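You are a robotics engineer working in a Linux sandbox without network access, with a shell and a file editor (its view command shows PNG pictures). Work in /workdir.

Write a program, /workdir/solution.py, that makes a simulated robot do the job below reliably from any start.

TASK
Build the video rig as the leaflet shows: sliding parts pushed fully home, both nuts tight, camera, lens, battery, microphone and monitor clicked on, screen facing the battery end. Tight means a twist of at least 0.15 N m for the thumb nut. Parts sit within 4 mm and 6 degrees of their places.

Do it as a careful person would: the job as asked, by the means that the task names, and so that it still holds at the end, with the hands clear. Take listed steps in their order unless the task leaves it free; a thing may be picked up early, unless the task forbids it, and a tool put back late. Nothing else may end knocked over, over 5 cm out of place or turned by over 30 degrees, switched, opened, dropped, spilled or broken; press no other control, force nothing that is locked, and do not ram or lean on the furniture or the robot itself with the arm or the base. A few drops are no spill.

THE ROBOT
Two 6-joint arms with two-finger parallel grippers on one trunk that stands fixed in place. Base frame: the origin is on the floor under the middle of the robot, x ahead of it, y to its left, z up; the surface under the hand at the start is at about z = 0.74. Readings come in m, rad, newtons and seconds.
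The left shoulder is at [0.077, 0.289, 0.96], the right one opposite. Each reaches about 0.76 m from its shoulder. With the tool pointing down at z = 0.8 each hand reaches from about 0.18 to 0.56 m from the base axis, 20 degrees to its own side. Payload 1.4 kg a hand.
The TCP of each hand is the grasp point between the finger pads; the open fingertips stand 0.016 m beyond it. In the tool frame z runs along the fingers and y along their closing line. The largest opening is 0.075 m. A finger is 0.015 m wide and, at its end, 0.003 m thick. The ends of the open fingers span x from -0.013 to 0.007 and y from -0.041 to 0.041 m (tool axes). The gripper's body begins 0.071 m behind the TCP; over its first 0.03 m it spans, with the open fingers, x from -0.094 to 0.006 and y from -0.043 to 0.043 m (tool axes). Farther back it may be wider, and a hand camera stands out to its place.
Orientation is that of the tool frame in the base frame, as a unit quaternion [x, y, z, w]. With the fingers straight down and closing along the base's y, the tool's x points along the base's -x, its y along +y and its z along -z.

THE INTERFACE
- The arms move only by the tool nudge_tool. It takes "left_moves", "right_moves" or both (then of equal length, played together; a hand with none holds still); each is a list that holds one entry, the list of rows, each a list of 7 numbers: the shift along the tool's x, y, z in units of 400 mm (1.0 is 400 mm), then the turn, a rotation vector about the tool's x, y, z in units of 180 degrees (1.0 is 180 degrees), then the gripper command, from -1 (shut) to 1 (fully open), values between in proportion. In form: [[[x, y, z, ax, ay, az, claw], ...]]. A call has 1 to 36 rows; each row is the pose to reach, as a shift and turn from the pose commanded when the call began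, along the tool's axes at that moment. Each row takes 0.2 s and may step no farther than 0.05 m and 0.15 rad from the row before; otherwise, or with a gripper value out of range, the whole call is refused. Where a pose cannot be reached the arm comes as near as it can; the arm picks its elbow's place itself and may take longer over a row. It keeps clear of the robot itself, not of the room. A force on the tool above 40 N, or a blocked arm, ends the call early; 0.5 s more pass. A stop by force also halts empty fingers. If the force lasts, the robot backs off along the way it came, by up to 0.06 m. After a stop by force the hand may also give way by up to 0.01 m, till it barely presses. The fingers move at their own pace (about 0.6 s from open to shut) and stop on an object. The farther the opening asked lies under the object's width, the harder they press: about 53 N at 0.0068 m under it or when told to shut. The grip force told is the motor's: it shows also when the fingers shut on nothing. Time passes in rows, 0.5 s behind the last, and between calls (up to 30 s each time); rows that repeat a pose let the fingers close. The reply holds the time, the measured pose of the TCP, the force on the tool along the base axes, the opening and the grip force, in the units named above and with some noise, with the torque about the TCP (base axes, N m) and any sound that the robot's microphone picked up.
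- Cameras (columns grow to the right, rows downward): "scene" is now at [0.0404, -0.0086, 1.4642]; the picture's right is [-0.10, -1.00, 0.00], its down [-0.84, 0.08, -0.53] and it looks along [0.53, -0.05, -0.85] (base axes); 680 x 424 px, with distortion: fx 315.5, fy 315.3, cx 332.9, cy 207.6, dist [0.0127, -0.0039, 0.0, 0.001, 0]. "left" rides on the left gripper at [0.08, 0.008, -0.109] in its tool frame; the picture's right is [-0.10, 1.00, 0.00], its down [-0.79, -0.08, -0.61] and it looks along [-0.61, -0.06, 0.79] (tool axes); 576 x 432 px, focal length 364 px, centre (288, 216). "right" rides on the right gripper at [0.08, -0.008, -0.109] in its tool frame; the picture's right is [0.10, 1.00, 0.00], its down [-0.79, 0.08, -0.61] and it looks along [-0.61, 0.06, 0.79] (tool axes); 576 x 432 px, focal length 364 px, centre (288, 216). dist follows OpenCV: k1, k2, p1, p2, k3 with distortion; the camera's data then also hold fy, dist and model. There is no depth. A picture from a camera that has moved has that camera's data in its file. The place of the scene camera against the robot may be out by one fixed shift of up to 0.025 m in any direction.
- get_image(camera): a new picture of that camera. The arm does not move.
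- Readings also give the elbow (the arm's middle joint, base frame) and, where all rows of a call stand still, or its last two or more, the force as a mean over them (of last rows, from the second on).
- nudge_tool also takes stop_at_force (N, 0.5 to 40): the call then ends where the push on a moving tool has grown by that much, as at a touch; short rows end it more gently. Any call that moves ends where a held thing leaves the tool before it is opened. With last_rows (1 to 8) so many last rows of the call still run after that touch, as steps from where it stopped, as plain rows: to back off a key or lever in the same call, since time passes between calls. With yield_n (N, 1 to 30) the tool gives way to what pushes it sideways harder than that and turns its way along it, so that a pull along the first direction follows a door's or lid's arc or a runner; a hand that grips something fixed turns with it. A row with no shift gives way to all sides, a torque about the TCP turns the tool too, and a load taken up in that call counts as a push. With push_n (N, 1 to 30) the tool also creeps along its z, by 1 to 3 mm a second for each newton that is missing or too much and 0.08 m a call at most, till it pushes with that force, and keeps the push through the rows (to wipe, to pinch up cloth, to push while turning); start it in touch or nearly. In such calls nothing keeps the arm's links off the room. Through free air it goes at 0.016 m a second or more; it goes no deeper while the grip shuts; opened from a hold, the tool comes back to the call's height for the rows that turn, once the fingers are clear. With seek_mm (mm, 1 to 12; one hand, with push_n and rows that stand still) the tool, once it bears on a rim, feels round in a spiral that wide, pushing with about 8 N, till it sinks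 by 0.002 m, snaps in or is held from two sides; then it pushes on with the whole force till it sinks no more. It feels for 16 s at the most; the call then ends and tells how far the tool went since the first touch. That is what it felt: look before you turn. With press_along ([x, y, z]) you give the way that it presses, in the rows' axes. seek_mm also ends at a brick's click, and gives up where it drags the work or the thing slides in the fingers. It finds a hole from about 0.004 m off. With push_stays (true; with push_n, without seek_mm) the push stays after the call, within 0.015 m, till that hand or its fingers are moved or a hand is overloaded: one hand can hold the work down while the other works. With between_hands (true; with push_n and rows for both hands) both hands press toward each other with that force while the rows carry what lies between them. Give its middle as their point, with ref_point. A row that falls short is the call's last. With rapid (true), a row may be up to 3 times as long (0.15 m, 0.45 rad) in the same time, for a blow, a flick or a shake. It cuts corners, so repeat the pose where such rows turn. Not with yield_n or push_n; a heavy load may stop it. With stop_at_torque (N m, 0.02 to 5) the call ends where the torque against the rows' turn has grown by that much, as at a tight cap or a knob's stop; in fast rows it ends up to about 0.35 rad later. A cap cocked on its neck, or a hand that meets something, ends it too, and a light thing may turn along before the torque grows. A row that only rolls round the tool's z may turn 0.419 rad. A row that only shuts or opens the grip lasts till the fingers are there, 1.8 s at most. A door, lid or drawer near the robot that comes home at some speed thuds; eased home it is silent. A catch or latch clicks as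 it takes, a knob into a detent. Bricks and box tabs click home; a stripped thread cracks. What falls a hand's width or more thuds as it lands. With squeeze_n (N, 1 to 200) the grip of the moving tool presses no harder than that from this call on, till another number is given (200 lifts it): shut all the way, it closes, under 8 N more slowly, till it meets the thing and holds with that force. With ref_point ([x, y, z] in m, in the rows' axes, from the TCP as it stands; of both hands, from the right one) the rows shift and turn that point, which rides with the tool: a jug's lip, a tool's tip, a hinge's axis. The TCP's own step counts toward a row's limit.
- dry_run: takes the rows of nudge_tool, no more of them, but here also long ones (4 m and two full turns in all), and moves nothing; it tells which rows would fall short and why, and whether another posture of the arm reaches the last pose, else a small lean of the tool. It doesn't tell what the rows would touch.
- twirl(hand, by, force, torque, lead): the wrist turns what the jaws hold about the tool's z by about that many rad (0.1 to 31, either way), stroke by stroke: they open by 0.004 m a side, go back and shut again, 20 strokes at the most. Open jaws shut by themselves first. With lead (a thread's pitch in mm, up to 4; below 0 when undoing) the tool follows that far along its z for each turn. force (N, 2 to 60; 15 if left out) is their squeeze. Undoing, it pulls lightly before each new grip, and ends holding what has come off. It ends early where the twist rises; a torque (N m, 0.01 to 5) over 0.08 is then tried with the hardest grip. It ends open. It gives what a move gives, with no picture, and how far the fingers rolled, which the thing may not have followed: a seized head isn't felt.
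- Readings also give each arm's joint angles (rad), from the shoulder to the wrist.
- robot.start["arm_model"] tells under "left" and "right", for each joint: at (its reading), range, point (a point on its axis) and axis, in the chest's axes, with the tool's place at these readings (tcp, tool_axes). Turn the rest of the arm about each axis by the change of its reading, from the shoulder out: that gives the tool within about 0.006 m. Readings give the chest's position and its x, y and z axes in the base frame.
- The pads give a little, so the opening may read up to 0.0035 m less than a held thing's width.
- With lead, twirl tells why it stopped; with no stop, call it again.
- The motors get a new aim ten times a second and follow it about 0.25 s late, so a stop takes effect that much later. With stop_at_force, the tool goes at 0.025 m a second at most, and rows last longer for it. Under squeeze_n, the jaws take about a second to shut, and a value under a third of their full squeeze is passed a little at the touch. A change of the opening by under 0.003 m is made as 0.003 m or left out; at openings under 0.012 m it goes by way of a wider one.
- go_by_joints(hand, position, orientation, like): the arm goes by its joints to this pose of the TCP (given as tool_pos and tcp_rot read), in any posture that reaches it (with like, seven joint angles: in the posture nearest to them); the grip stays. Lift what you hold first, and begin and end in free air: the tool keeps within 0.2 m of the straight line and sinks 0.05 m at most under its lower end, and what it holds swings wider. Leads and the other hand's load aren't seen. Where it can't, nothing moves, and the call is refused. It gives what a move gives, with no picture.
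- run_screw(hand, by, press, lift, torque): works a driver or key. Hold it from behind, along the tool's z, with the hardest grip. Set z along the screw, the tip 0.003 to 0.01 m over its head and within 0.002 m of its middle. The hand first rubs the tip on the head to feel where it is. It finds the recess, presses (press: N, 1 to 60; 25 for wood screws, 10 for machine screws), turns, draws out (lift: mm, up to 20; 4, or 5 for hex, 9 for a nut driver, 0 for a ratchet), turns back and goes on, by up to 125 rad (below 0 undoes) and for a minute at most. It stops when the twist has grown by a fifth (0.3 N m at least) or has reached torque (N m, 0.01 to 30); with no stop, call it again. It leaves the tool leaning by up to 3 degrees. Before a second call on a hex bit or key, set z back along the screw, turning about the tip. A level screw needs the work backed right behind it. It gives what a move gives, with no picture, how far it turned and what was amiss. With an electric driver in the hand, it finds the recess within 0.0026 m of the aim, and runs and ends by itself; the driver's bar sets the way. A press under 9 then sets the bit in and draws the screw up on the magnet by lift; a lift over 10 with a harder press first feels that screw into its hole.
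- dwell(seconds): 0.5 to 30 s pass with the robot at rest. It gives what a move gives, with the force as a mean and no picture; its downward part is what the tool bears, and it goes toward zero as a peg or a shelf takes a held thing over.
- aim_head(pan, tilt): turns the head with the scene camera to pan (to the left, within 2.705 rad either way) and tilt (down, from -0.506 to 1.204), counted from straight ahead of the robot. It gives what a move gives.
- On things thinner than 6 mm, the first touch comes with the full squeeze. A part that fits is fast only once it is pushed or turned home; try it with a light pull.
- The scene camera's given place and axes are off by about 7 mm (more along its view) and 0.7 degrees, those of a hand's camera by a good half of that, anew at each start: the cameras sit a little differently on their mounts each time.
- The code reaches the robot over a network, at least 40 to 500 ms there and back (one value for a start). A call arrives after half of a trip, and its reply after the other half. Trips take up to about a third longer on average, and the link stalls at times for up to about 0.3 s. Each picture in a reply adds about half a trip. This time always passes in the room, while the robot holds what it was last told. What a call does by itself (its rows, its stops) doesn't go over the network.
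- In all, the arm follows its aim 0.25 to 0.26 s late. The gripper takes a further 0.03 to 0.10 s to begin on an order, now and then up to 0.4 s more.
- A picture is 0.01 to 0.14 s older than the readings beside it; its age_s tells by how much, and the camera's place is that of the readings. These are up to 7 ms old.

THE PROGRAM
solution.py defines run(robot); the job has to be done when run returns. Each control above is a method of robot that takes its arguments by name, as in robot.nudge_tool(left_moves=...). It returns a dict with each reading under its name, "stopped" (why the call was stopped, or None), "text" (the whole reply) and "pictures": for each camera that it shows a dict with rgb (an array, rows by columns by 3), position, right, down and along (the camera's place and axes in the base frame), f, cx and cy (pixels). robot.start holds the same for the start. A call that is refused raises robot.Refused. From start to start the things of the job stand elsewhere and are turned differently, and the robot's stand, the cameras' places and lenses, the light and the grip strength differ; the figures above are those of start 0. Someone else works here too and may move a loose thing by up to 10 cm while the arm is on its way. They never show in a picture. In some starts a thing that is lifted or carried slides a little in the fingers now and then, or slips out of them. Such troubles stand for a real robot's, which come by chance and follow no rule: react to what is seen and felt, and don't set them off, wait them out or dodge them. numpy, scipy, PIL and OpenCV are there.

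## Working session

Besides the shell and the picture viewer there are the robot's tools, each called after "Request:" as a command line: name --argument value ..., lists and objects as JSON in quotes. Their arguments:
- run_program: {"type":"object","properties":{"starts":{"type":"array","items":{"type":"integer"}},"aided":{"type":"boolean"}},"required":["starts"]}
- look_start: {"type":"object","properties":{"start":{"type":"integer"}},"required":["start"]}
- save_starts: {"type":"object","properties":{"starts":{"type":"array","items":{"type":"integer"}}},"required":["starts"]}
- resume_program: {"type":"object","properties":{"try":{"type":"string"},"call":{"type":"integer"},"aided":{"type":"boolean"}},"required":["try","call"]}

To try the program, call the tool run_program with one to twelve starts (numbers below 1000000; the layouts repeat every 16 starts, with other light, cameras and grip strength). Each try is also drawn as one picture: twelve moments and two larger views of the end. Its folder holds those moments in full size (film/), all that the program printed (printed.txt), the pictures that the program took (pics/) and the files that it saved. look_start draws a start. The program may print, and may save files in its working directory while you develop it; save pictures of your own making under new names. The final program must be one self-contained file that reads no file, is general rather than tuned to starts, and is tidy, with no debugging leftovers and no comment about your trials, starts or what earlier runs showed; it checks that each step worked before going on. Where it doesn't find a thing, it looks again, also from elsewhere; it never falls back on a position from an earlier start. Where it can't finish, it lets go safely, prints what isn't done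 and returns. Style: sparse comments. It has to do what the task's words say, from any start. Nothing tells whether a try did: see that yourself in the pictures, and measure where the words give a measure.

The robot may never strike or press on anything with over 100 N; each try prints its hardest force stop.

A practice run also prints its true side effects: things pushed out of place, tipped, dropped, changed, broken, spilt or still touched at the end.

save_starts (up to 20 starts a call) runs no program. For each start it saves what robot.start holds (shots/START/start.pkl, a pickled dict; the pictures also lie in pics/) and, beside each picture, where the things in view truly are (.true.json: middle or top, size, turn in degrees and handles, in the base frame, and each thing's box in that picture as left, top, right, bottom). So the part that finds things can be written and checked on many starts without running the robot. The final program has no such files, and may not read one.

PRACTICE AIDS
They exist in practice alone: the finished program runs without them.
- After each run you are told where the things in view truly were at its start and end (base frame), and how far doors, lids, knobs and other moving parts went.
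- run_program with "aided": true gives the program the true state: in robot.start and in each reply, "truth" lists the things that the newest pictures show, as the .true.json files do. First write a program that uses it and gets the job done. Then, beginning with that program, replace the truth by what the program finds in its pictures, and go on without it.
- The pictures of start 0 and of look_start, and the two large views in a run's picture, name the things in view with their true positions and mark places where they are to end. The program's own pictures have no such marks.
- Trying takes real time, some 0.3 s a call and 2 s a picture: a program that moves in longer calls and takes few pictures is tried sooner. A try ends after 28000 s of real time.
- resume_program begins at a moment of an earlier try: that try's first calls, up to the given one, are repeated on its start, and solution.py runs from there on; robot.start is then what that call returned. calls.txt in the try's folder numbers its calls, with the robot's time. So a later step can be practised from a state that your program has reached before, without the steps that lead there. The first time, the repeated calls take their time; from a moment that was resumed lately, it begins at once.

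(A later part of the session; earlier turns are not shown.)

```bash
cd /workdir/dev; cat kin.py shapes.py models.py space.py arm.py
```

```text
import numpy as np
from scipy.spatial.transform import Rotation as Rot

PI = np.pi
LOG = []
STAMP = []


def dbg(*a):
    print(*(f() for f in STAMP), *a, file=LOG[0] if LOG else None, flush=True)


SHOTS = []


def shot(view, bodies):
    if SHOTS: SHOTS[0](view, bodies)


X, Y, Z = np.eye(3)


def rx(a):
    c, s = np.cos(a), np.sin(a)
    return np.array([[1, 0, 0], [0, c, -s], [0, s, c]])


def ry(a):
    c, s = np.cos(a), np.sin(a)
    return np.array([[c, 0, s], [0, 1, 0], [-s, 0, c]])


def rz(a):
    c, s = np.cos(a), np.sin(a)
    return np.array([[c, -s, 0], [s, c, 0], [0, 0, 1]])


def rexp(v):
    a = np.sqrt(v[0] ** 2 + v[1] ** 2 + v[2] ** 2)
    if a < 1e-12:
        return np.eye(3)
    K = np.array([[0, -v[2], v[1]], [v[2], 0, -v[0]], [-v[1], v[0], 0]]) / a
    return np.eye(3) + np.sin(a) * K + (1 - np.cos(a)) * K @ K


def rlog(R):
    v = np.array([R[2, 1] - R[1, 2], R[0, 2] - R[2, 0], R[1, 0] - R[0, 1]]) / 2
    s, c = np.linalg.norm(v), (np.trace(R) - 1) / 2
    if c < -0.9:
        return Rot.from_matrix(R).as_rotvec()
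    return v if s < 1e-9 else v / s * np.arctan2(s, c)


def pose(R=None, p=None):
    M = np.eye(4)
    if R is not None:
        M[:3, :3] = R
    if p is not None:
        M[:3, 3] = p
    return M


def shift(x=0., y=0., z=0.):
    return pose(None, (x, y, z))


def inv(M):
    return pose(M[:3, :3].T, -M[:3, :3].T @ M[:3, 3])


def apply(M, pts):
    return np.asarray(pts) @ M[:3, :3].T + M[:3, 3]


def unit(v):
    v = np.asarray(v, float)
    return v / np.linalg.norm(v)


def wrap(a):
    return (a + PI) % (2 * PI) - PI


DOWN = np.diag([-1., 1, -1])
SIDE = {'left': 1, 'right': -1}
UPPER, FORE, FORE_BEND, WRIST = 0.264, 0.25224, 0.24017, 0.0741
HAND = np.array([0.044, 0, 0.1662])
Q_MIN = np.array([-2.58, -1.535, 0.035, -1.535, 0.035, -2.059])
Q_MAX = np.array([3.01, 2.059, 3.054, 1.535, 3.106, 2.059])


def root(side):
    return np.array([0.06, 0.3 * SIDE[side], 0.96])


def chain(side, q):
    s = SIDE[side]
    R1 = rz(-s * q[0])
    p2 = root(side) + 0.02 * R1[:, 0]
    p3 = p2 + R1 @ ry(q[1])[:, 2] * UPPER
    p4 = p3 + R1 @ ry(q[1] + q[2] - FORE_BEND)[:, 2] * FORE
    R4 = R1 @ ry(q[1] + q[2] + q[3])
    p5 = p4 + R4[:, 2] * WRIST
    R6 = R4 @ rx(-s * (q[4] - PI / 2)) @ rz(-s * q[5])
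    points = np.array([root(side), p2, p3, p4, p5, p5])
    axes = np.array([-s * Z, R1[:, 1], R1[:, 1], R1[:, 1], -s * R4[:, 0], -s * R6[:, 2]])
    return pose(R6, p5 + R6 @ HAND), points, axes


def fk(side, q):
    return chain(side, q)[0]


def jacobian(side, q, point=None):
    M, points, axes = chain(side, q)
    return np.hstack([np.cross(axes, (M[:3, 3] if point is None else point) - points), axes]).T


def ik_all(side, M):
    """Joint angles for a stack of tool poses; NaN where the wrist is out of reach."""
    s, R = SIDE[side], M[..., :3, :3]
    w = M[..., :3, 3] - R @ HAND - root(side)
    az = np.arctan2(w[..., 1], w[..., 0])
    c, n = np.cos(az)[..., None], np.sin(az)[..., None]
    out, across, up = c * R[..., 0, :] + n * R[..., 1, :], c * R[..., 1, :] - n * R[..., 0, :], R[..., 2, :]
    pitch = np.arctan2(out[..., 2], up[..., 2]) % (2 * PI)
    first = np.cos(pitch)[..., None] * out - np.sin(pitch)[..., None] * up
    yaw, roll = -np.arcsin(np.clip(across[..., 2], -1, 1)), np.arctan2(-first[..., 1], first[..., 0])
    r = np.hypot(w[..., 0], w[..., 1]) - 0.02 - WRIST * np.sin(pitch)
    h = w[..., 2] - WRIST * np.cos(pitch)
    c = (r * r + h * h - UPPER ** 2 - FORE ** 2) / (2 * UPPER * FORE)
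    bend = np.arccos(np.where(np.abs(c) < 1, c, np.nan))
    q2 = np.arctan2(r, h) - np.arctan2(FORE * np.sin(bend), UPPER + FORE * c)
    q3 = bend + FORE_BEND
    return np.stack([-s * az, q2, q3, wrap(pitch - q2 - q3), PI / 2 - s * yaw, -s * roll], -1)


def slack(q):
    """How far the joints are from their limits and the elbow from being straight."""
    room = np.minimum(np.minimum(q - Q_MIN, Q_MAX - q).min(-1), (q[..., 2] - FORE_BEND - 0.2) / 2)
    return np.nan_to_num(room, nan=-1.0)


def ik(side, M, margin=0.0):
    q = ik_all(side, M)
    return q if slack(q) > margin else None


def between(A, B, t):
    return pose(A[:3, :3] @ rexp(t * rlog(A[:3, :3].T @ B[:3, :3])), A[:3, 3] + t * (B[:3, 3] - A[:3, 3]))


def gap(A, B):
    return np.linalg.norm(A[:3, 3] - B[:3, 3]), np.linalg.norm(rlog(A[:3, :3].T @ B[:3, :3]))


def line(A, B, step=0.01, turn=0.06):
    d, a = gap(A, B)
    n = int(max(d / step, a / turn)) + 1
    return [between(A, B, (i + 1) / n) for i in range(n)]
import numpy as np
from kin import *

CLASSES = ('table', 'dark', 'light', 'red', 'orange', 'yellow', 'wood', 'blue', 'screen', 'other', 'unseen')
# Each paint's colour when lit from above, and the classes that its pixels may fall in.
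COLOURS = {
    'table': ((150, 185, 150), 'table'), 'black': ((66, 68, 66), 'dark'), 'dark': ((95, 98, 95), 'dark'),
    'grey': ((115, 118, 115), 'dark'), 'hole': ((25, 27, 25), 'dark'), 'glass': ((55, 80, 80), 'dark'),
    'steel': ((170, 178, 172), 'dark light'), 'white': ((245, 250, 246), 'light'),
    'brass': ((215, 195, 75), 'yellow wood orange'), 'yellow': ((250, 238, 78), 'yellow'),
    'red': ((225, 68, 50), 'red'), 'dark red': ((100, 20, 14), 'red orange dark'),
    'orange': ((255, 162, 88), 'orange'), 'blue': ((85, 135, 205), 'blue'), 'wood': ((212, 188, 128), 'wood'),
    'screen': ((145, 192, 215), 'screen light'), 'tint': ((80, 95, 75), 'dark wood other'),
    'open': ((200, 240, 200), ' '.join(CLASSES))}
PAINT = list(COLOURS)
RGB = np.array([COLOURS[c][0] for c in PAINT], float)
AGREES = np.array([[k in COLOURS[c][1].split() for k in CLASSES] for c in PAINT], np.float32)
AGREES[:, -1] = 0.6


def box(x, y, z, colour, round=0.0):
    return dict(span=np.array([x, y, z], float).T / 1000, axis=-1, colour=colour, round=round / 1000, flat=0)


def cyl(axis, along, centre, dia, colour, round=0.0):
    spans = [(c - dia / 2, c + dia / 2) for c in centre]
    spans.insert(axis, along)
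    return dict(box(*spans, colour, round), axis=axis)


def decal(axis, level, facing, centre, size, colour):
    along = sorted((level, level + 0.1 * facing))
    if np.isscalar(size):
        return dict(cyl(axis, along, centre, size, colour), flat=facing * (axis + 1))
    spans = [(c - s / 2, c + s / 2) for c, s in zip(centre, size)]
    spans.insert(axis, along)
    return dict(box(*spans, colour), flat=facing * (axis + 1))


def pm(a):
    return -a, a


def rod_holes(x, facing, z, colour='hole'):
    return [decal(0, x, facing, (y, z), 15.5, colour) for y in (-30, 30)]


def at(solids, x=0, y=0, z=0):
    return [dict(s, span=s['span'] + np.array([x, y, z]) / 1000) for s in solids]
from shapes import *

SHAPES = {
    'base': [box(pm(82.5), pm(65), (0, 13.5), 'dark', 3), box((-77.5, 63.5), pm(43), (13.5, 46), 'black'),
             cyl(2, (46, 53.5), (-57.5, 0), 5.8, 'steel', 0.8), cyl(2, (46, 53.5), (-7.5, 0), 5.8, 'steel', 0.8),
             box((37.7, 48.3), pm(14.3), (46, 58), 'brass', 1.5), *rod_holes(-77.5, -1, 31.1)],
    'rod': [cyl(0, pm(100), (0, 0), 15, 'steel', 1)],
    'focus': [box(pm(12.4), pm(43), (-13, 13.4), 'red'), box(pm(12.2), (-56.4, -43.7), (-2, 42), 'red'),
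              cyl(1, (-59.6, -56.4), (0, 22.2), 46, 'white'), cyl(1, (-72, -59.6), (0, 22.2), 35, 'black', 1.5),
              cyl(0, pm(4), (-37.3, 44.3), 24.5, 'black'),
              *rod_holes(-12.4, -1, 0, 'dark red'), *rod_holes(12.4, 1, 0, 'dark red')],
    'matte': [box(pm(16), pm(43), (-13, 16.5), 'black'), box((-24, 4), pm(52), (16.5, 96), 'dark'),
              box((4, 16), pm(48), (16.5, 96), 'dark'), decal(2, 96, 1, (8.6, 0), (9, 82.5), 'hole'),
              decal(0, 16, 1, (0, 55), 38.5, 'open'), decal(0, -24, -1, (0, 56.2), (99, 75), 'black'),
              *rod_holes(-16, -1, 0), *rod_holes(16, 1, 0)],
    'filter': [box(pm(3.5), pm(40), (0, 79), 'blue'), box(pm(3.6), pm(16), (79, 101), 'blue', 1.2),
               decal(0, 3.5, 1, (0, 39.5), (64, 62), 'tint'), decal(0, -3.5, -1, (0, 39.5), (64, 62), 'tint')],
    'plate': [box((-48, 86), pm(22), (0, 8.7), 'white'), box((-86, -48), pm(22), (0, 8.7), 'yellow'),
              box((-78, -58), pm(4.1), (8.7, 17.5), 'yellow', 1), box((62, 74), pm(6), (8.7, 17.5), 'black', 1),
              decal(2, 8.7, 1, (-25, 0), 7.3, 'hole'), decal(2, 8.7, 1, (25, 0), 7.3, 'hole')],
    'camera': [box(pm(45), pm(29), (0, 9.6), 'black'), box(pm(45), pm(29), (9.6, 70), 'grey', 3),
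               cyl(2, (70, 87.5), (-25, 0), 5.7, 'steel', 0.5), cyl(2, (70, 87.5), (25, 0), 5.7, 'steel', 0.5),
               decal(0, -45, -1, (0, 40), 50, 'white'), decal(0, -45.1, -1, (0, 40), 22.5, 'grey'),
               decal(2, 0, -1, (-25, 0), 6.6, 'hole'), decal(2, 0, -1, (25, 0), 6.6, 'hole')],
    'lens': [cyl(0, (-73, -68), (0, 0), 47.5, 'black'), cyl(0, (-68, -64.5), (0, 0), 48, 'white'),
             cyl(0, (-64.5, 0), (0, 0), 48.4, 'black', 3), cyl(0, (0, 10), (0, 0), 21.5, 'steel', 1),
             decal(0, -73, -1, (0, 0), 40, 'glass')],
    'battery': [box(pm(16), pm(28), (0, 60), 'orange', 2.5), decal(1, 28, 1, (0, 41.4), (19.5, 23.3), 'black'),
                decal(1, -28, -1, (0, 41.4), (19.5, 23.3), 'black'), decal(2, 0, -1, (0, 0), (11, 29), 'dark red')],
    'nut': [cyl(2, (5, 16), (0, 0), 22, 'red'), cyl(2, (0, 5), (0, 0), 14, 'dark red'),
            decal(2, 16, 1, (0, 0), 6.1, 'hole')],
    'mic': [box(pm(15), pm(15), (0, 14), 'dark', 1.5), box(pm(8), pm(5.5), (14, 28), 'dark'),
            cyl(0, (-3.2, 42.3), (0, 36.3), 19.8, 'steel'), cyl(0, (-60.7, -3.2), (0, 36.3), 28.8, 'yellow', 3),
            decal(2, 0, -1, (0, 0), (20.7, 8.7), 'hole')],
    'monitor': [box(pm(15), pm(15), (0, 14), 'dark', 1.5), box(pm(8), pm(42), (14, 68), 'dark', 1.5),
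                decal(0, 8, 1, (0, 41), (76, 46), 'screen'), decal(2, 0, -1, (0, 0), (12.6, 12.6), 'hole')],
    'rod rest': [box(pm(60), pm(45), (0, 11.6), 'wood'),
                 *(box((x - 6, x + 6), (y - 2, y + 2), (11.6, 16.6), 'wood') for x in pm(45) for y in pm(15) + pm(35))],
    'lens rest': [box(pm(30), pm(30), (0, 4), 'wood'), box(pm(30), (17, 23), (4, 13), 'wood'),
                  box(pm(30), (-23, -17), (4, 13), 'wood')],
    'filter rest': [box(pm(25), pm(35), (0, 4.3), 'wood'), box((4.3, 14), pm(35), (4.3, 29.7), 'wood'),
                    box((-14, -4.3), pm(35), (4.3, 29.7), 'wood')],
}
# What lies on each rest to begin with, and where on it, in mm.
CRADLED = {'rod rest': [('rod', (0, 25, 19.1)), ('rod', (0, -25, 19.1))], 'lens rest': [('lens', (35.5, 0, 30))],
           'filter rest': [('filter', (0, 0, 4.4))]}
for rest, parts in CRADLED.items():
    SHAPES['full ' + rest] = sum((at(SHAPES[name], *place) for name, place in parts), SHAPES[rest])
import functools
from hand import *

# Sections of a finger in mm: z, back edge, front edge, thickness.
FINGER = np.array([(16, -3, 0, 3), (8, -10.5, 7.7, 3.3), (0, -18, 7.7, 4), (-15, -31, 7.7, 6.5), (-34, -50, 8, 14),
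                   (-48, -94, 8, 20), (-66, -94, 8.5, 24)])
SLAB = Model([box((-50, 150), pm(440), (780, 842), 'grey')], 0.05)


@functools.cache
def hand_shape(side, opening):
    """Balls (x, y, z, radius) over the hand's surface, for an opening in mm."""
    balls = []
    for z in (16, 12, 8, 3, -3, -9, -15, -24, -34, -41, -48, -57, -66):
        back, front, thick = (np.interp(-z, -FINGER[:, 0], FINGER[:, k]) for k in (1, 2, 3))
        for x in np.linspace(back, front, int((front - back) / (5 if z > -20 else 14)) + 2):
            balls += [(x, s * (opening / 2 + t), z, 0) for s in (1, -1) for t in (0, thick)]
    balls += [(x, y, -80, 13) for x in np.linspace(-81, -5, 5) for y in np.linspace(-32, 32, 5)]
    balls += [(-44, 0, z, 33) for z in (-110, -135, -160, -185)] + [(x, 0, -122, 14) for x in (0, 20, 40, 60)]
    balls += [(x, 6 * SIDE[side] + y, z, 14) for x, z in ((78, -131), (96, -115), (92, -135), (82, -114))
              for y in (-12, 12)]
    return np.array(balls) / 1000


def link_balls(side, q):
    p = chain(side, q)[1]
    t = np.linspace(0, 1, 7)[:, None]
    return np.column_stack([np.vstack([p[2] + t * (p[3] - p[2]), p[3] + t[3::3] * (p[4] - p[3])]), np.full(9, 0.042)])


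def placed(M, balls):
    return np.column_stack([apply(M, balls[:, :3]), balls[:, 3]])


def skin_balls(model, M):
    return np.column_stack([apply(M, model.skin), np.zeros(len(model.skin))])


def stand_distance(balls):
    """To the robot's own slab, shoulders and pole, with the margin that it keeps from them."""
    x, y, z, r = balls.T
    slab = np.array([x - 0.165, np.abs(y) - 0.46, z - 0.857])
    slab = np.linalg.norm(np.maximum(slab, 0), axis=0) + np.minimum(slab.max(0), 0)
    shoulders = np.maximum(np.hypot(x - 0.06, np.abs(y) - 0.3) - np.where(z > 0.92, 0.057, 0.037), z - 1.01)
    return (np.minimum(np.minimum(slab, shoulders), np.maximum(x - 0.09, np.abs(y) - 0.08)) - r).min()


def leaflet_distance(balls, foot):
    x, y, z = ((balls[:, :3] - foot[:3, 3]) @ foot[:3, :3]).T
    return (np.maximum(np.maximum(0.4 * z - 0.92 * x, np.abs(y) - 0.23), z - 0.3) - balls[:, 3]).min()


def arm_distance(balls, others):
    others = others[others[:, 3] > 0]
    return (np.linalg.norm(balls[:, None, :3] - others[:, :3], axis=2) - balls[:, 3:] - others[:, 3]).min() - 0.015


def table_distance(balls):
    return (balls[:, 2] - balls[:, 3]).min() - TABLE


def body_distance(balls, bodies, enough=0.03):
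    for model, M in bodies:
        p = (balls[:, :3] - M[:3, 3]) @ M[:3, :3]
        near = (np.abs(p - model.centre) - model.size / 2).max(1) - balls[:, 3] < enough
        if near.any():
            enough = min(enough, (model.distance(p[near]) - balls[near, 3]).min())
    return enough
import contextlib
import re
from space import *

STIFFNESS = np.array([80., 80, 80, 12, 10, 10])
FRICTION = np.array([4, 12, 8, 8, 7, 7]) / 1000
SHAKE = np.array([12, 22, -20, 20, 18, 18]) / 1000
FULL, FLEX = 0.075, 0.0003
Q_LOW = np.maximum(Q_MIN, [-9, -9, FORE_BEND + 0.08, -9, -9, -9])
# An arm differs from its readings by six joint offsets, three shares of the droop and a shift as a whole.
USUAL_ERRORS = np.array([0, -8, 0, 0, 0, 0, 1, 0, 0, 0, 0, 0]) / 1000
ERROR_SPREAD = np.array([6, 9, 7, 50, 35, 40, 0.6, 0.8, 1, 15, 10, 8]) / 1000


class Trouble(Exception):
    pass


class Hopeless(Trouble):
    """A trouble that another try would not mend."""


class Missing(Trouble):
    """A thing is not where it was thought to be, and has to be looked for."""

    def __init__(self, thing):
        super().__init__(f'the {thing.name} is not where it was')
        thing.astray = True


def picture_pose(picture):
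    axes = np.array([picture[k] for k in ('right', 'down', 'along')]).T
    return pose(Rot.from_matrix(axes).as_matrix(), picture['position'])


def droop(q):
    """Rough gravity moments at the shoulder, elbow and wrist."""
    wrist = 1.6 * np.sin(q[..., 1] + q[..., 2] + q[..., 3])
    elbow = wrist + 4.8 * np.sin(q[..., 1] + q[..., 2] - FORE_BEND)
    return np.stack([elbow + 7.6 * np.sin(q[..., 1]), elbow, wrist], -1)


class Arm:
    """One arm. Poses and joint angles are the true ones, as far as the calibration knows them."""

    def __init__(self, robot, side):
        self.robot, self.side = robot, side
        self.errors = USUAL_ERRORS
        self.bias, self.opening, self.load, self.held, self.blocks = np.zeros(6), FULL, None, None, {}
        self.note(robot.start)
        self.lose_step()
        self.parked = self.busy = self.clicked = False
        picture = robot.start['pictures'][side]
        self.mount = inv(self.aim) @ picture_pose(picture)
        J = self.sensitivity(self.read, self.aim[:3, 3])[:3] / [[0.002], [0.005], [0.002]]
        # Whatever the joints' errors, the fingertips read within some millimetres of their true place.
        self.tip_firmness = J.T @ J

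    def note(self, reply):
        s, self.reply = self.side, reply
        q = np.delete(reply[s + '_joint angles'], 2)
        J = jacobian(s, q)[:3]
        self.read = q + J.T @ np.linalg.solve(J @ J.T + 0.02 * np.eye(3), reply[s + '_tool_pos'] - fk(s, q)[:3, 3])
        self.width, self.force = reply[s + '_gripper_width'], np.array(reply[s + '_wrist_force'])

    def error_at(self, q):
        e = np.broadcast_to(self.errors[:6], q.shape).copy()
        e[..., 1:4] += self.errors[6:9] * droop(q)
        return e

    def sensitivity(self, read, point):
        """How a point of the tool shifts and turns with the errors."""
        J = jacobian(self.side, read + self.error_at(read), point - self.errors[9:])
        return np.hstack([J, J[:, 1:4] * droop(read), np.eye(6)[:, :3]])

    def at(self, q):
        return shift(*self.errors[9:]) @ fk(self.side, q)

    @property
    def q(self):
        return self.read + self.error_at(self.read)

    @property
    def tool(self):
        return self.at(self.q)

    M = tool

    @property
    def twist(self):
        """The torque about the tool's z, by how far the last joint lags."""
        return -SIDE[self.side] * STIFFNESS[5] * (ik_all(self.side, self.aim) - self.read)[5]

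    def balls(self, q, opening=None):
        opening = opening or (self.width if self.held else max(self.width, self.opening))
        return np.vstack([placed(self.at(q), hand_shape(self.side, round(1000 * opening))),
                          placed(shift(*self.errors[9:]), link_balls(self.side, q))])

    def solve(self, M):
        """True joint angles for tool poses, and how much slack they leave."""
        q = ik_all(self.side, shift(*-self.errors[9:]) @ np.asarray(M))
        return q, np.minimum(slack(q - self.error_at(q)), slack(q) + 0.05)

    def send(self, poses, **options):
        rows = []
        for M in poses:
            twist = twist_between(self.aim, M)
            rows.append([*(twist[:3] / 0.4).tolist(), *(twist[3:] / PI).tolist(), float(2 * self.opening / FULL - 1)])
        self.note(self.robot.nudge_tool(**{self.side + '_moves': [rows]}, **options))
        start, self.aim, text = self.aim, poses[-1], self.reply['text']
        self.clicked |= 'heard' in text and 'snap' in text
        [dbg('TEXT', l.split('arm can:')[-1].replace('(1 is at the shoulder)', '')[:110], len(rows)) for l in self.reply['text'].split('\n') if l and not l.startswith(('left_', 'right_', 'chest', 'head', 'clock', 'stop')) and 'joints allow' not in l]
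        if self.reply['stopped']:
            self.lose_step()
            raise Trouble(f'the {self.side} arm {self.reply["stopped"]}')
        met = re.search(r'row (\d+): the arm would meet ([^;]*); short by ([\d.]+) m', text)
        short = re.search(r'as far as the arm can:([^(]*)', text)
        if met:
            # The call has ended within that row.
            before, M = [start, *poses][int(met[1]) - 1:][:2]
            self.aim = between(M, before, min(float(met[3]) / (gap(before, M)[0] + 1e-9), 1))
            self.last = ik_all(self.side, self.aim)
            self.last, self.in_step = self.last + self.error_at(self.last) - self.bias, False
            if gap(self.aim, poses[-1])[0] > 0.015:
                raise Trouble(f'the {self.side} arm would meet {met[2]}')
        elif short and str(len(rows)) in re.findall(r'\d+', short[1]):
            self.lose_step()
            if gap(self.aim, poses[-1])[0] > 0.015:
                raise Trouble(f'the {self.side} arm fell short')
        elif short:
            self.in_step = False

    def lose_step(self):
        self.aim, self.goal, self.last, self.in_step = fk(self.side, self.read), self.tool, self.q, False

    def get_in_step(self):
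        """Makes the robot's commanded pose known again. Needs free air."""
        if not self.in_step:
            aim = self.command(self.q)
            with contextlib.suppress(self.robot.Refused):
                self.note(self.robot.go_by_joints(hand=self.side, position=aim[:3, 3].tolist(),
                                                  orientation=Rot.from_matrix(aim[:3, :3]).as_quat().tolist()))
                self.aim, self.in_step = aim, True
                if self.reply['stopped']:
                    self.lose_step()

    def yield_to(self, q, force, point):
        """Joint offsets with which the soft arm exerts this force, and maybe torque, at this point of the tool."""
        return jacobian(self.side, q, apply(fk(self.side, q), point))[:len(force)].T @ force / STIFFNESS

    def command(self, q):
        """The pose to ask of the robot for these joint angles, with the load's weight made up for."""
        aim = q - self.error_at(q) + self.bias
        if self.load:
            weight, centre = self.load
            aim = aim + self.yield_to(q, weight * Z, centre)
        return fk(self.side, np.clip(aim, Q_LOW + 0.004, Q_MAX - 0.004))

    def play(self, qs, **options):
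        """Commands these joint angles, a row each."""
        poses, self.last = [self.aim], qs[-1]
        for q in qs:
            poses += line(poses[-1], self.command(q), 0.048, 0.145)
        poses = poses[1:]
        while poses:
            n = next((i for i, M in enumerate(poses) if i == 36 or gap(self.aim, M)[1] > 2.7), len(poses))
            self.send(poses[:n], **options)
            poses = poses[n:] and line(self.aim, poses[n], 0.049, 0.148) + poses[n + 1:]

    def shaken(self, q):
        """Rows that shake the joints' friction out around q."""
        return [q + SHAKE * (-0.72) ** i for i in range(7)] + [q]

    def follow(self, poses, shake=False):
        q, room = self.solve([self.goal, *poses])
        if room[1:].min() < -0.02:
            raise Trouble(f'the {self.side} arm cannot reach')
        q[0] = np.where(np.isnan(q[0]), q[1], q[0])
        self.goal = poses[-1]
        self.play([*(q[1:] + FRICTION * np.tanh(np.diff(q, axis=0) / 0.002)), *(self.shaken(q[-1]) if shake else [])])

    def slide(self, M, step=0.015, shake=False):
        self.follow(line(self.goal, M, step, 4 * step + 0.02), shake)

    def correct(self, within, point=np.zeros(3), tries=3):
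        """Corrects the aim until the point of the tool reads within so much of its goal."""
        q = self.solve(self.goal)[0]
        for _ in range(tries):
            if np.linalg.norm(apply(self.tool, point) - apply(self.goal, point)) < within:
                break
            self.bias = np.clip(self.bias + 0.6 * (q - self.q), -0.04, 0.04)
            self.play(self.shaken(q))

    def settle(self, M, within=0.0015, point=np.zeros(3)):
        self.slide(M, shake=True)
        self.correct(within, point)

    def lean(self, M, force, point, rows=4, wiggle=0.0, stir=()):
        """Aims at M and adds a force at a point of the tool. It may shake the joints, and stir through other poses."""
        q, room = self.solve(M)
        if room < -0.05:
            raise Trouble(f'the {self.side} arm cannot reach')
        end = q + self.yield_to(q, force, point)
        qs = [*np.linspace(self.last, end, rows + 1)[1:], *(end + np.nan_to_num(self.solve(S)[0] - q) for S in stir)]
        self.goal = M
        self.play([p + wiggle * SHAKE * (-1) ** i for i, p in enumerate(qs + [end])] + [end] if wiggle else qs)

    def grip(self, opening, **options):
        self.opening = float(np.clip(opening, 0, FULL))
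        self.send([self.aim], **options)

    def picture(self):
        return self.robot.get_image(camera=self.side)['pictures'][self.side]

    def view(self):
        return HandView(self, self.picture(), self.read, self.width)


class HandView(View):
    """A view whose pose follows the arm's calibration."""

    def __init__(self, arm, picture, read, width):
        key = round(width / 0.002)
        if key not in arm.blocks:
            arm.blocks[key] = hand_depth(picture, arm.side, key * 0.002, arm.mount)
        super().__init__(picture, arm.blocks[key])
        self.arm, self.read, self.errors = arm, read, None
        self.up = self.pose[2, :3]

    @property
    def pose(self):
        if self.errors is not self.arm.errors:
            self.errors = self.arm.errors
            self.known = self.arm.at(self.read + self.arm.error_at(self.read)) @ self.arm.mount
            self.up = self.known[2, :3]
        return self.known
```

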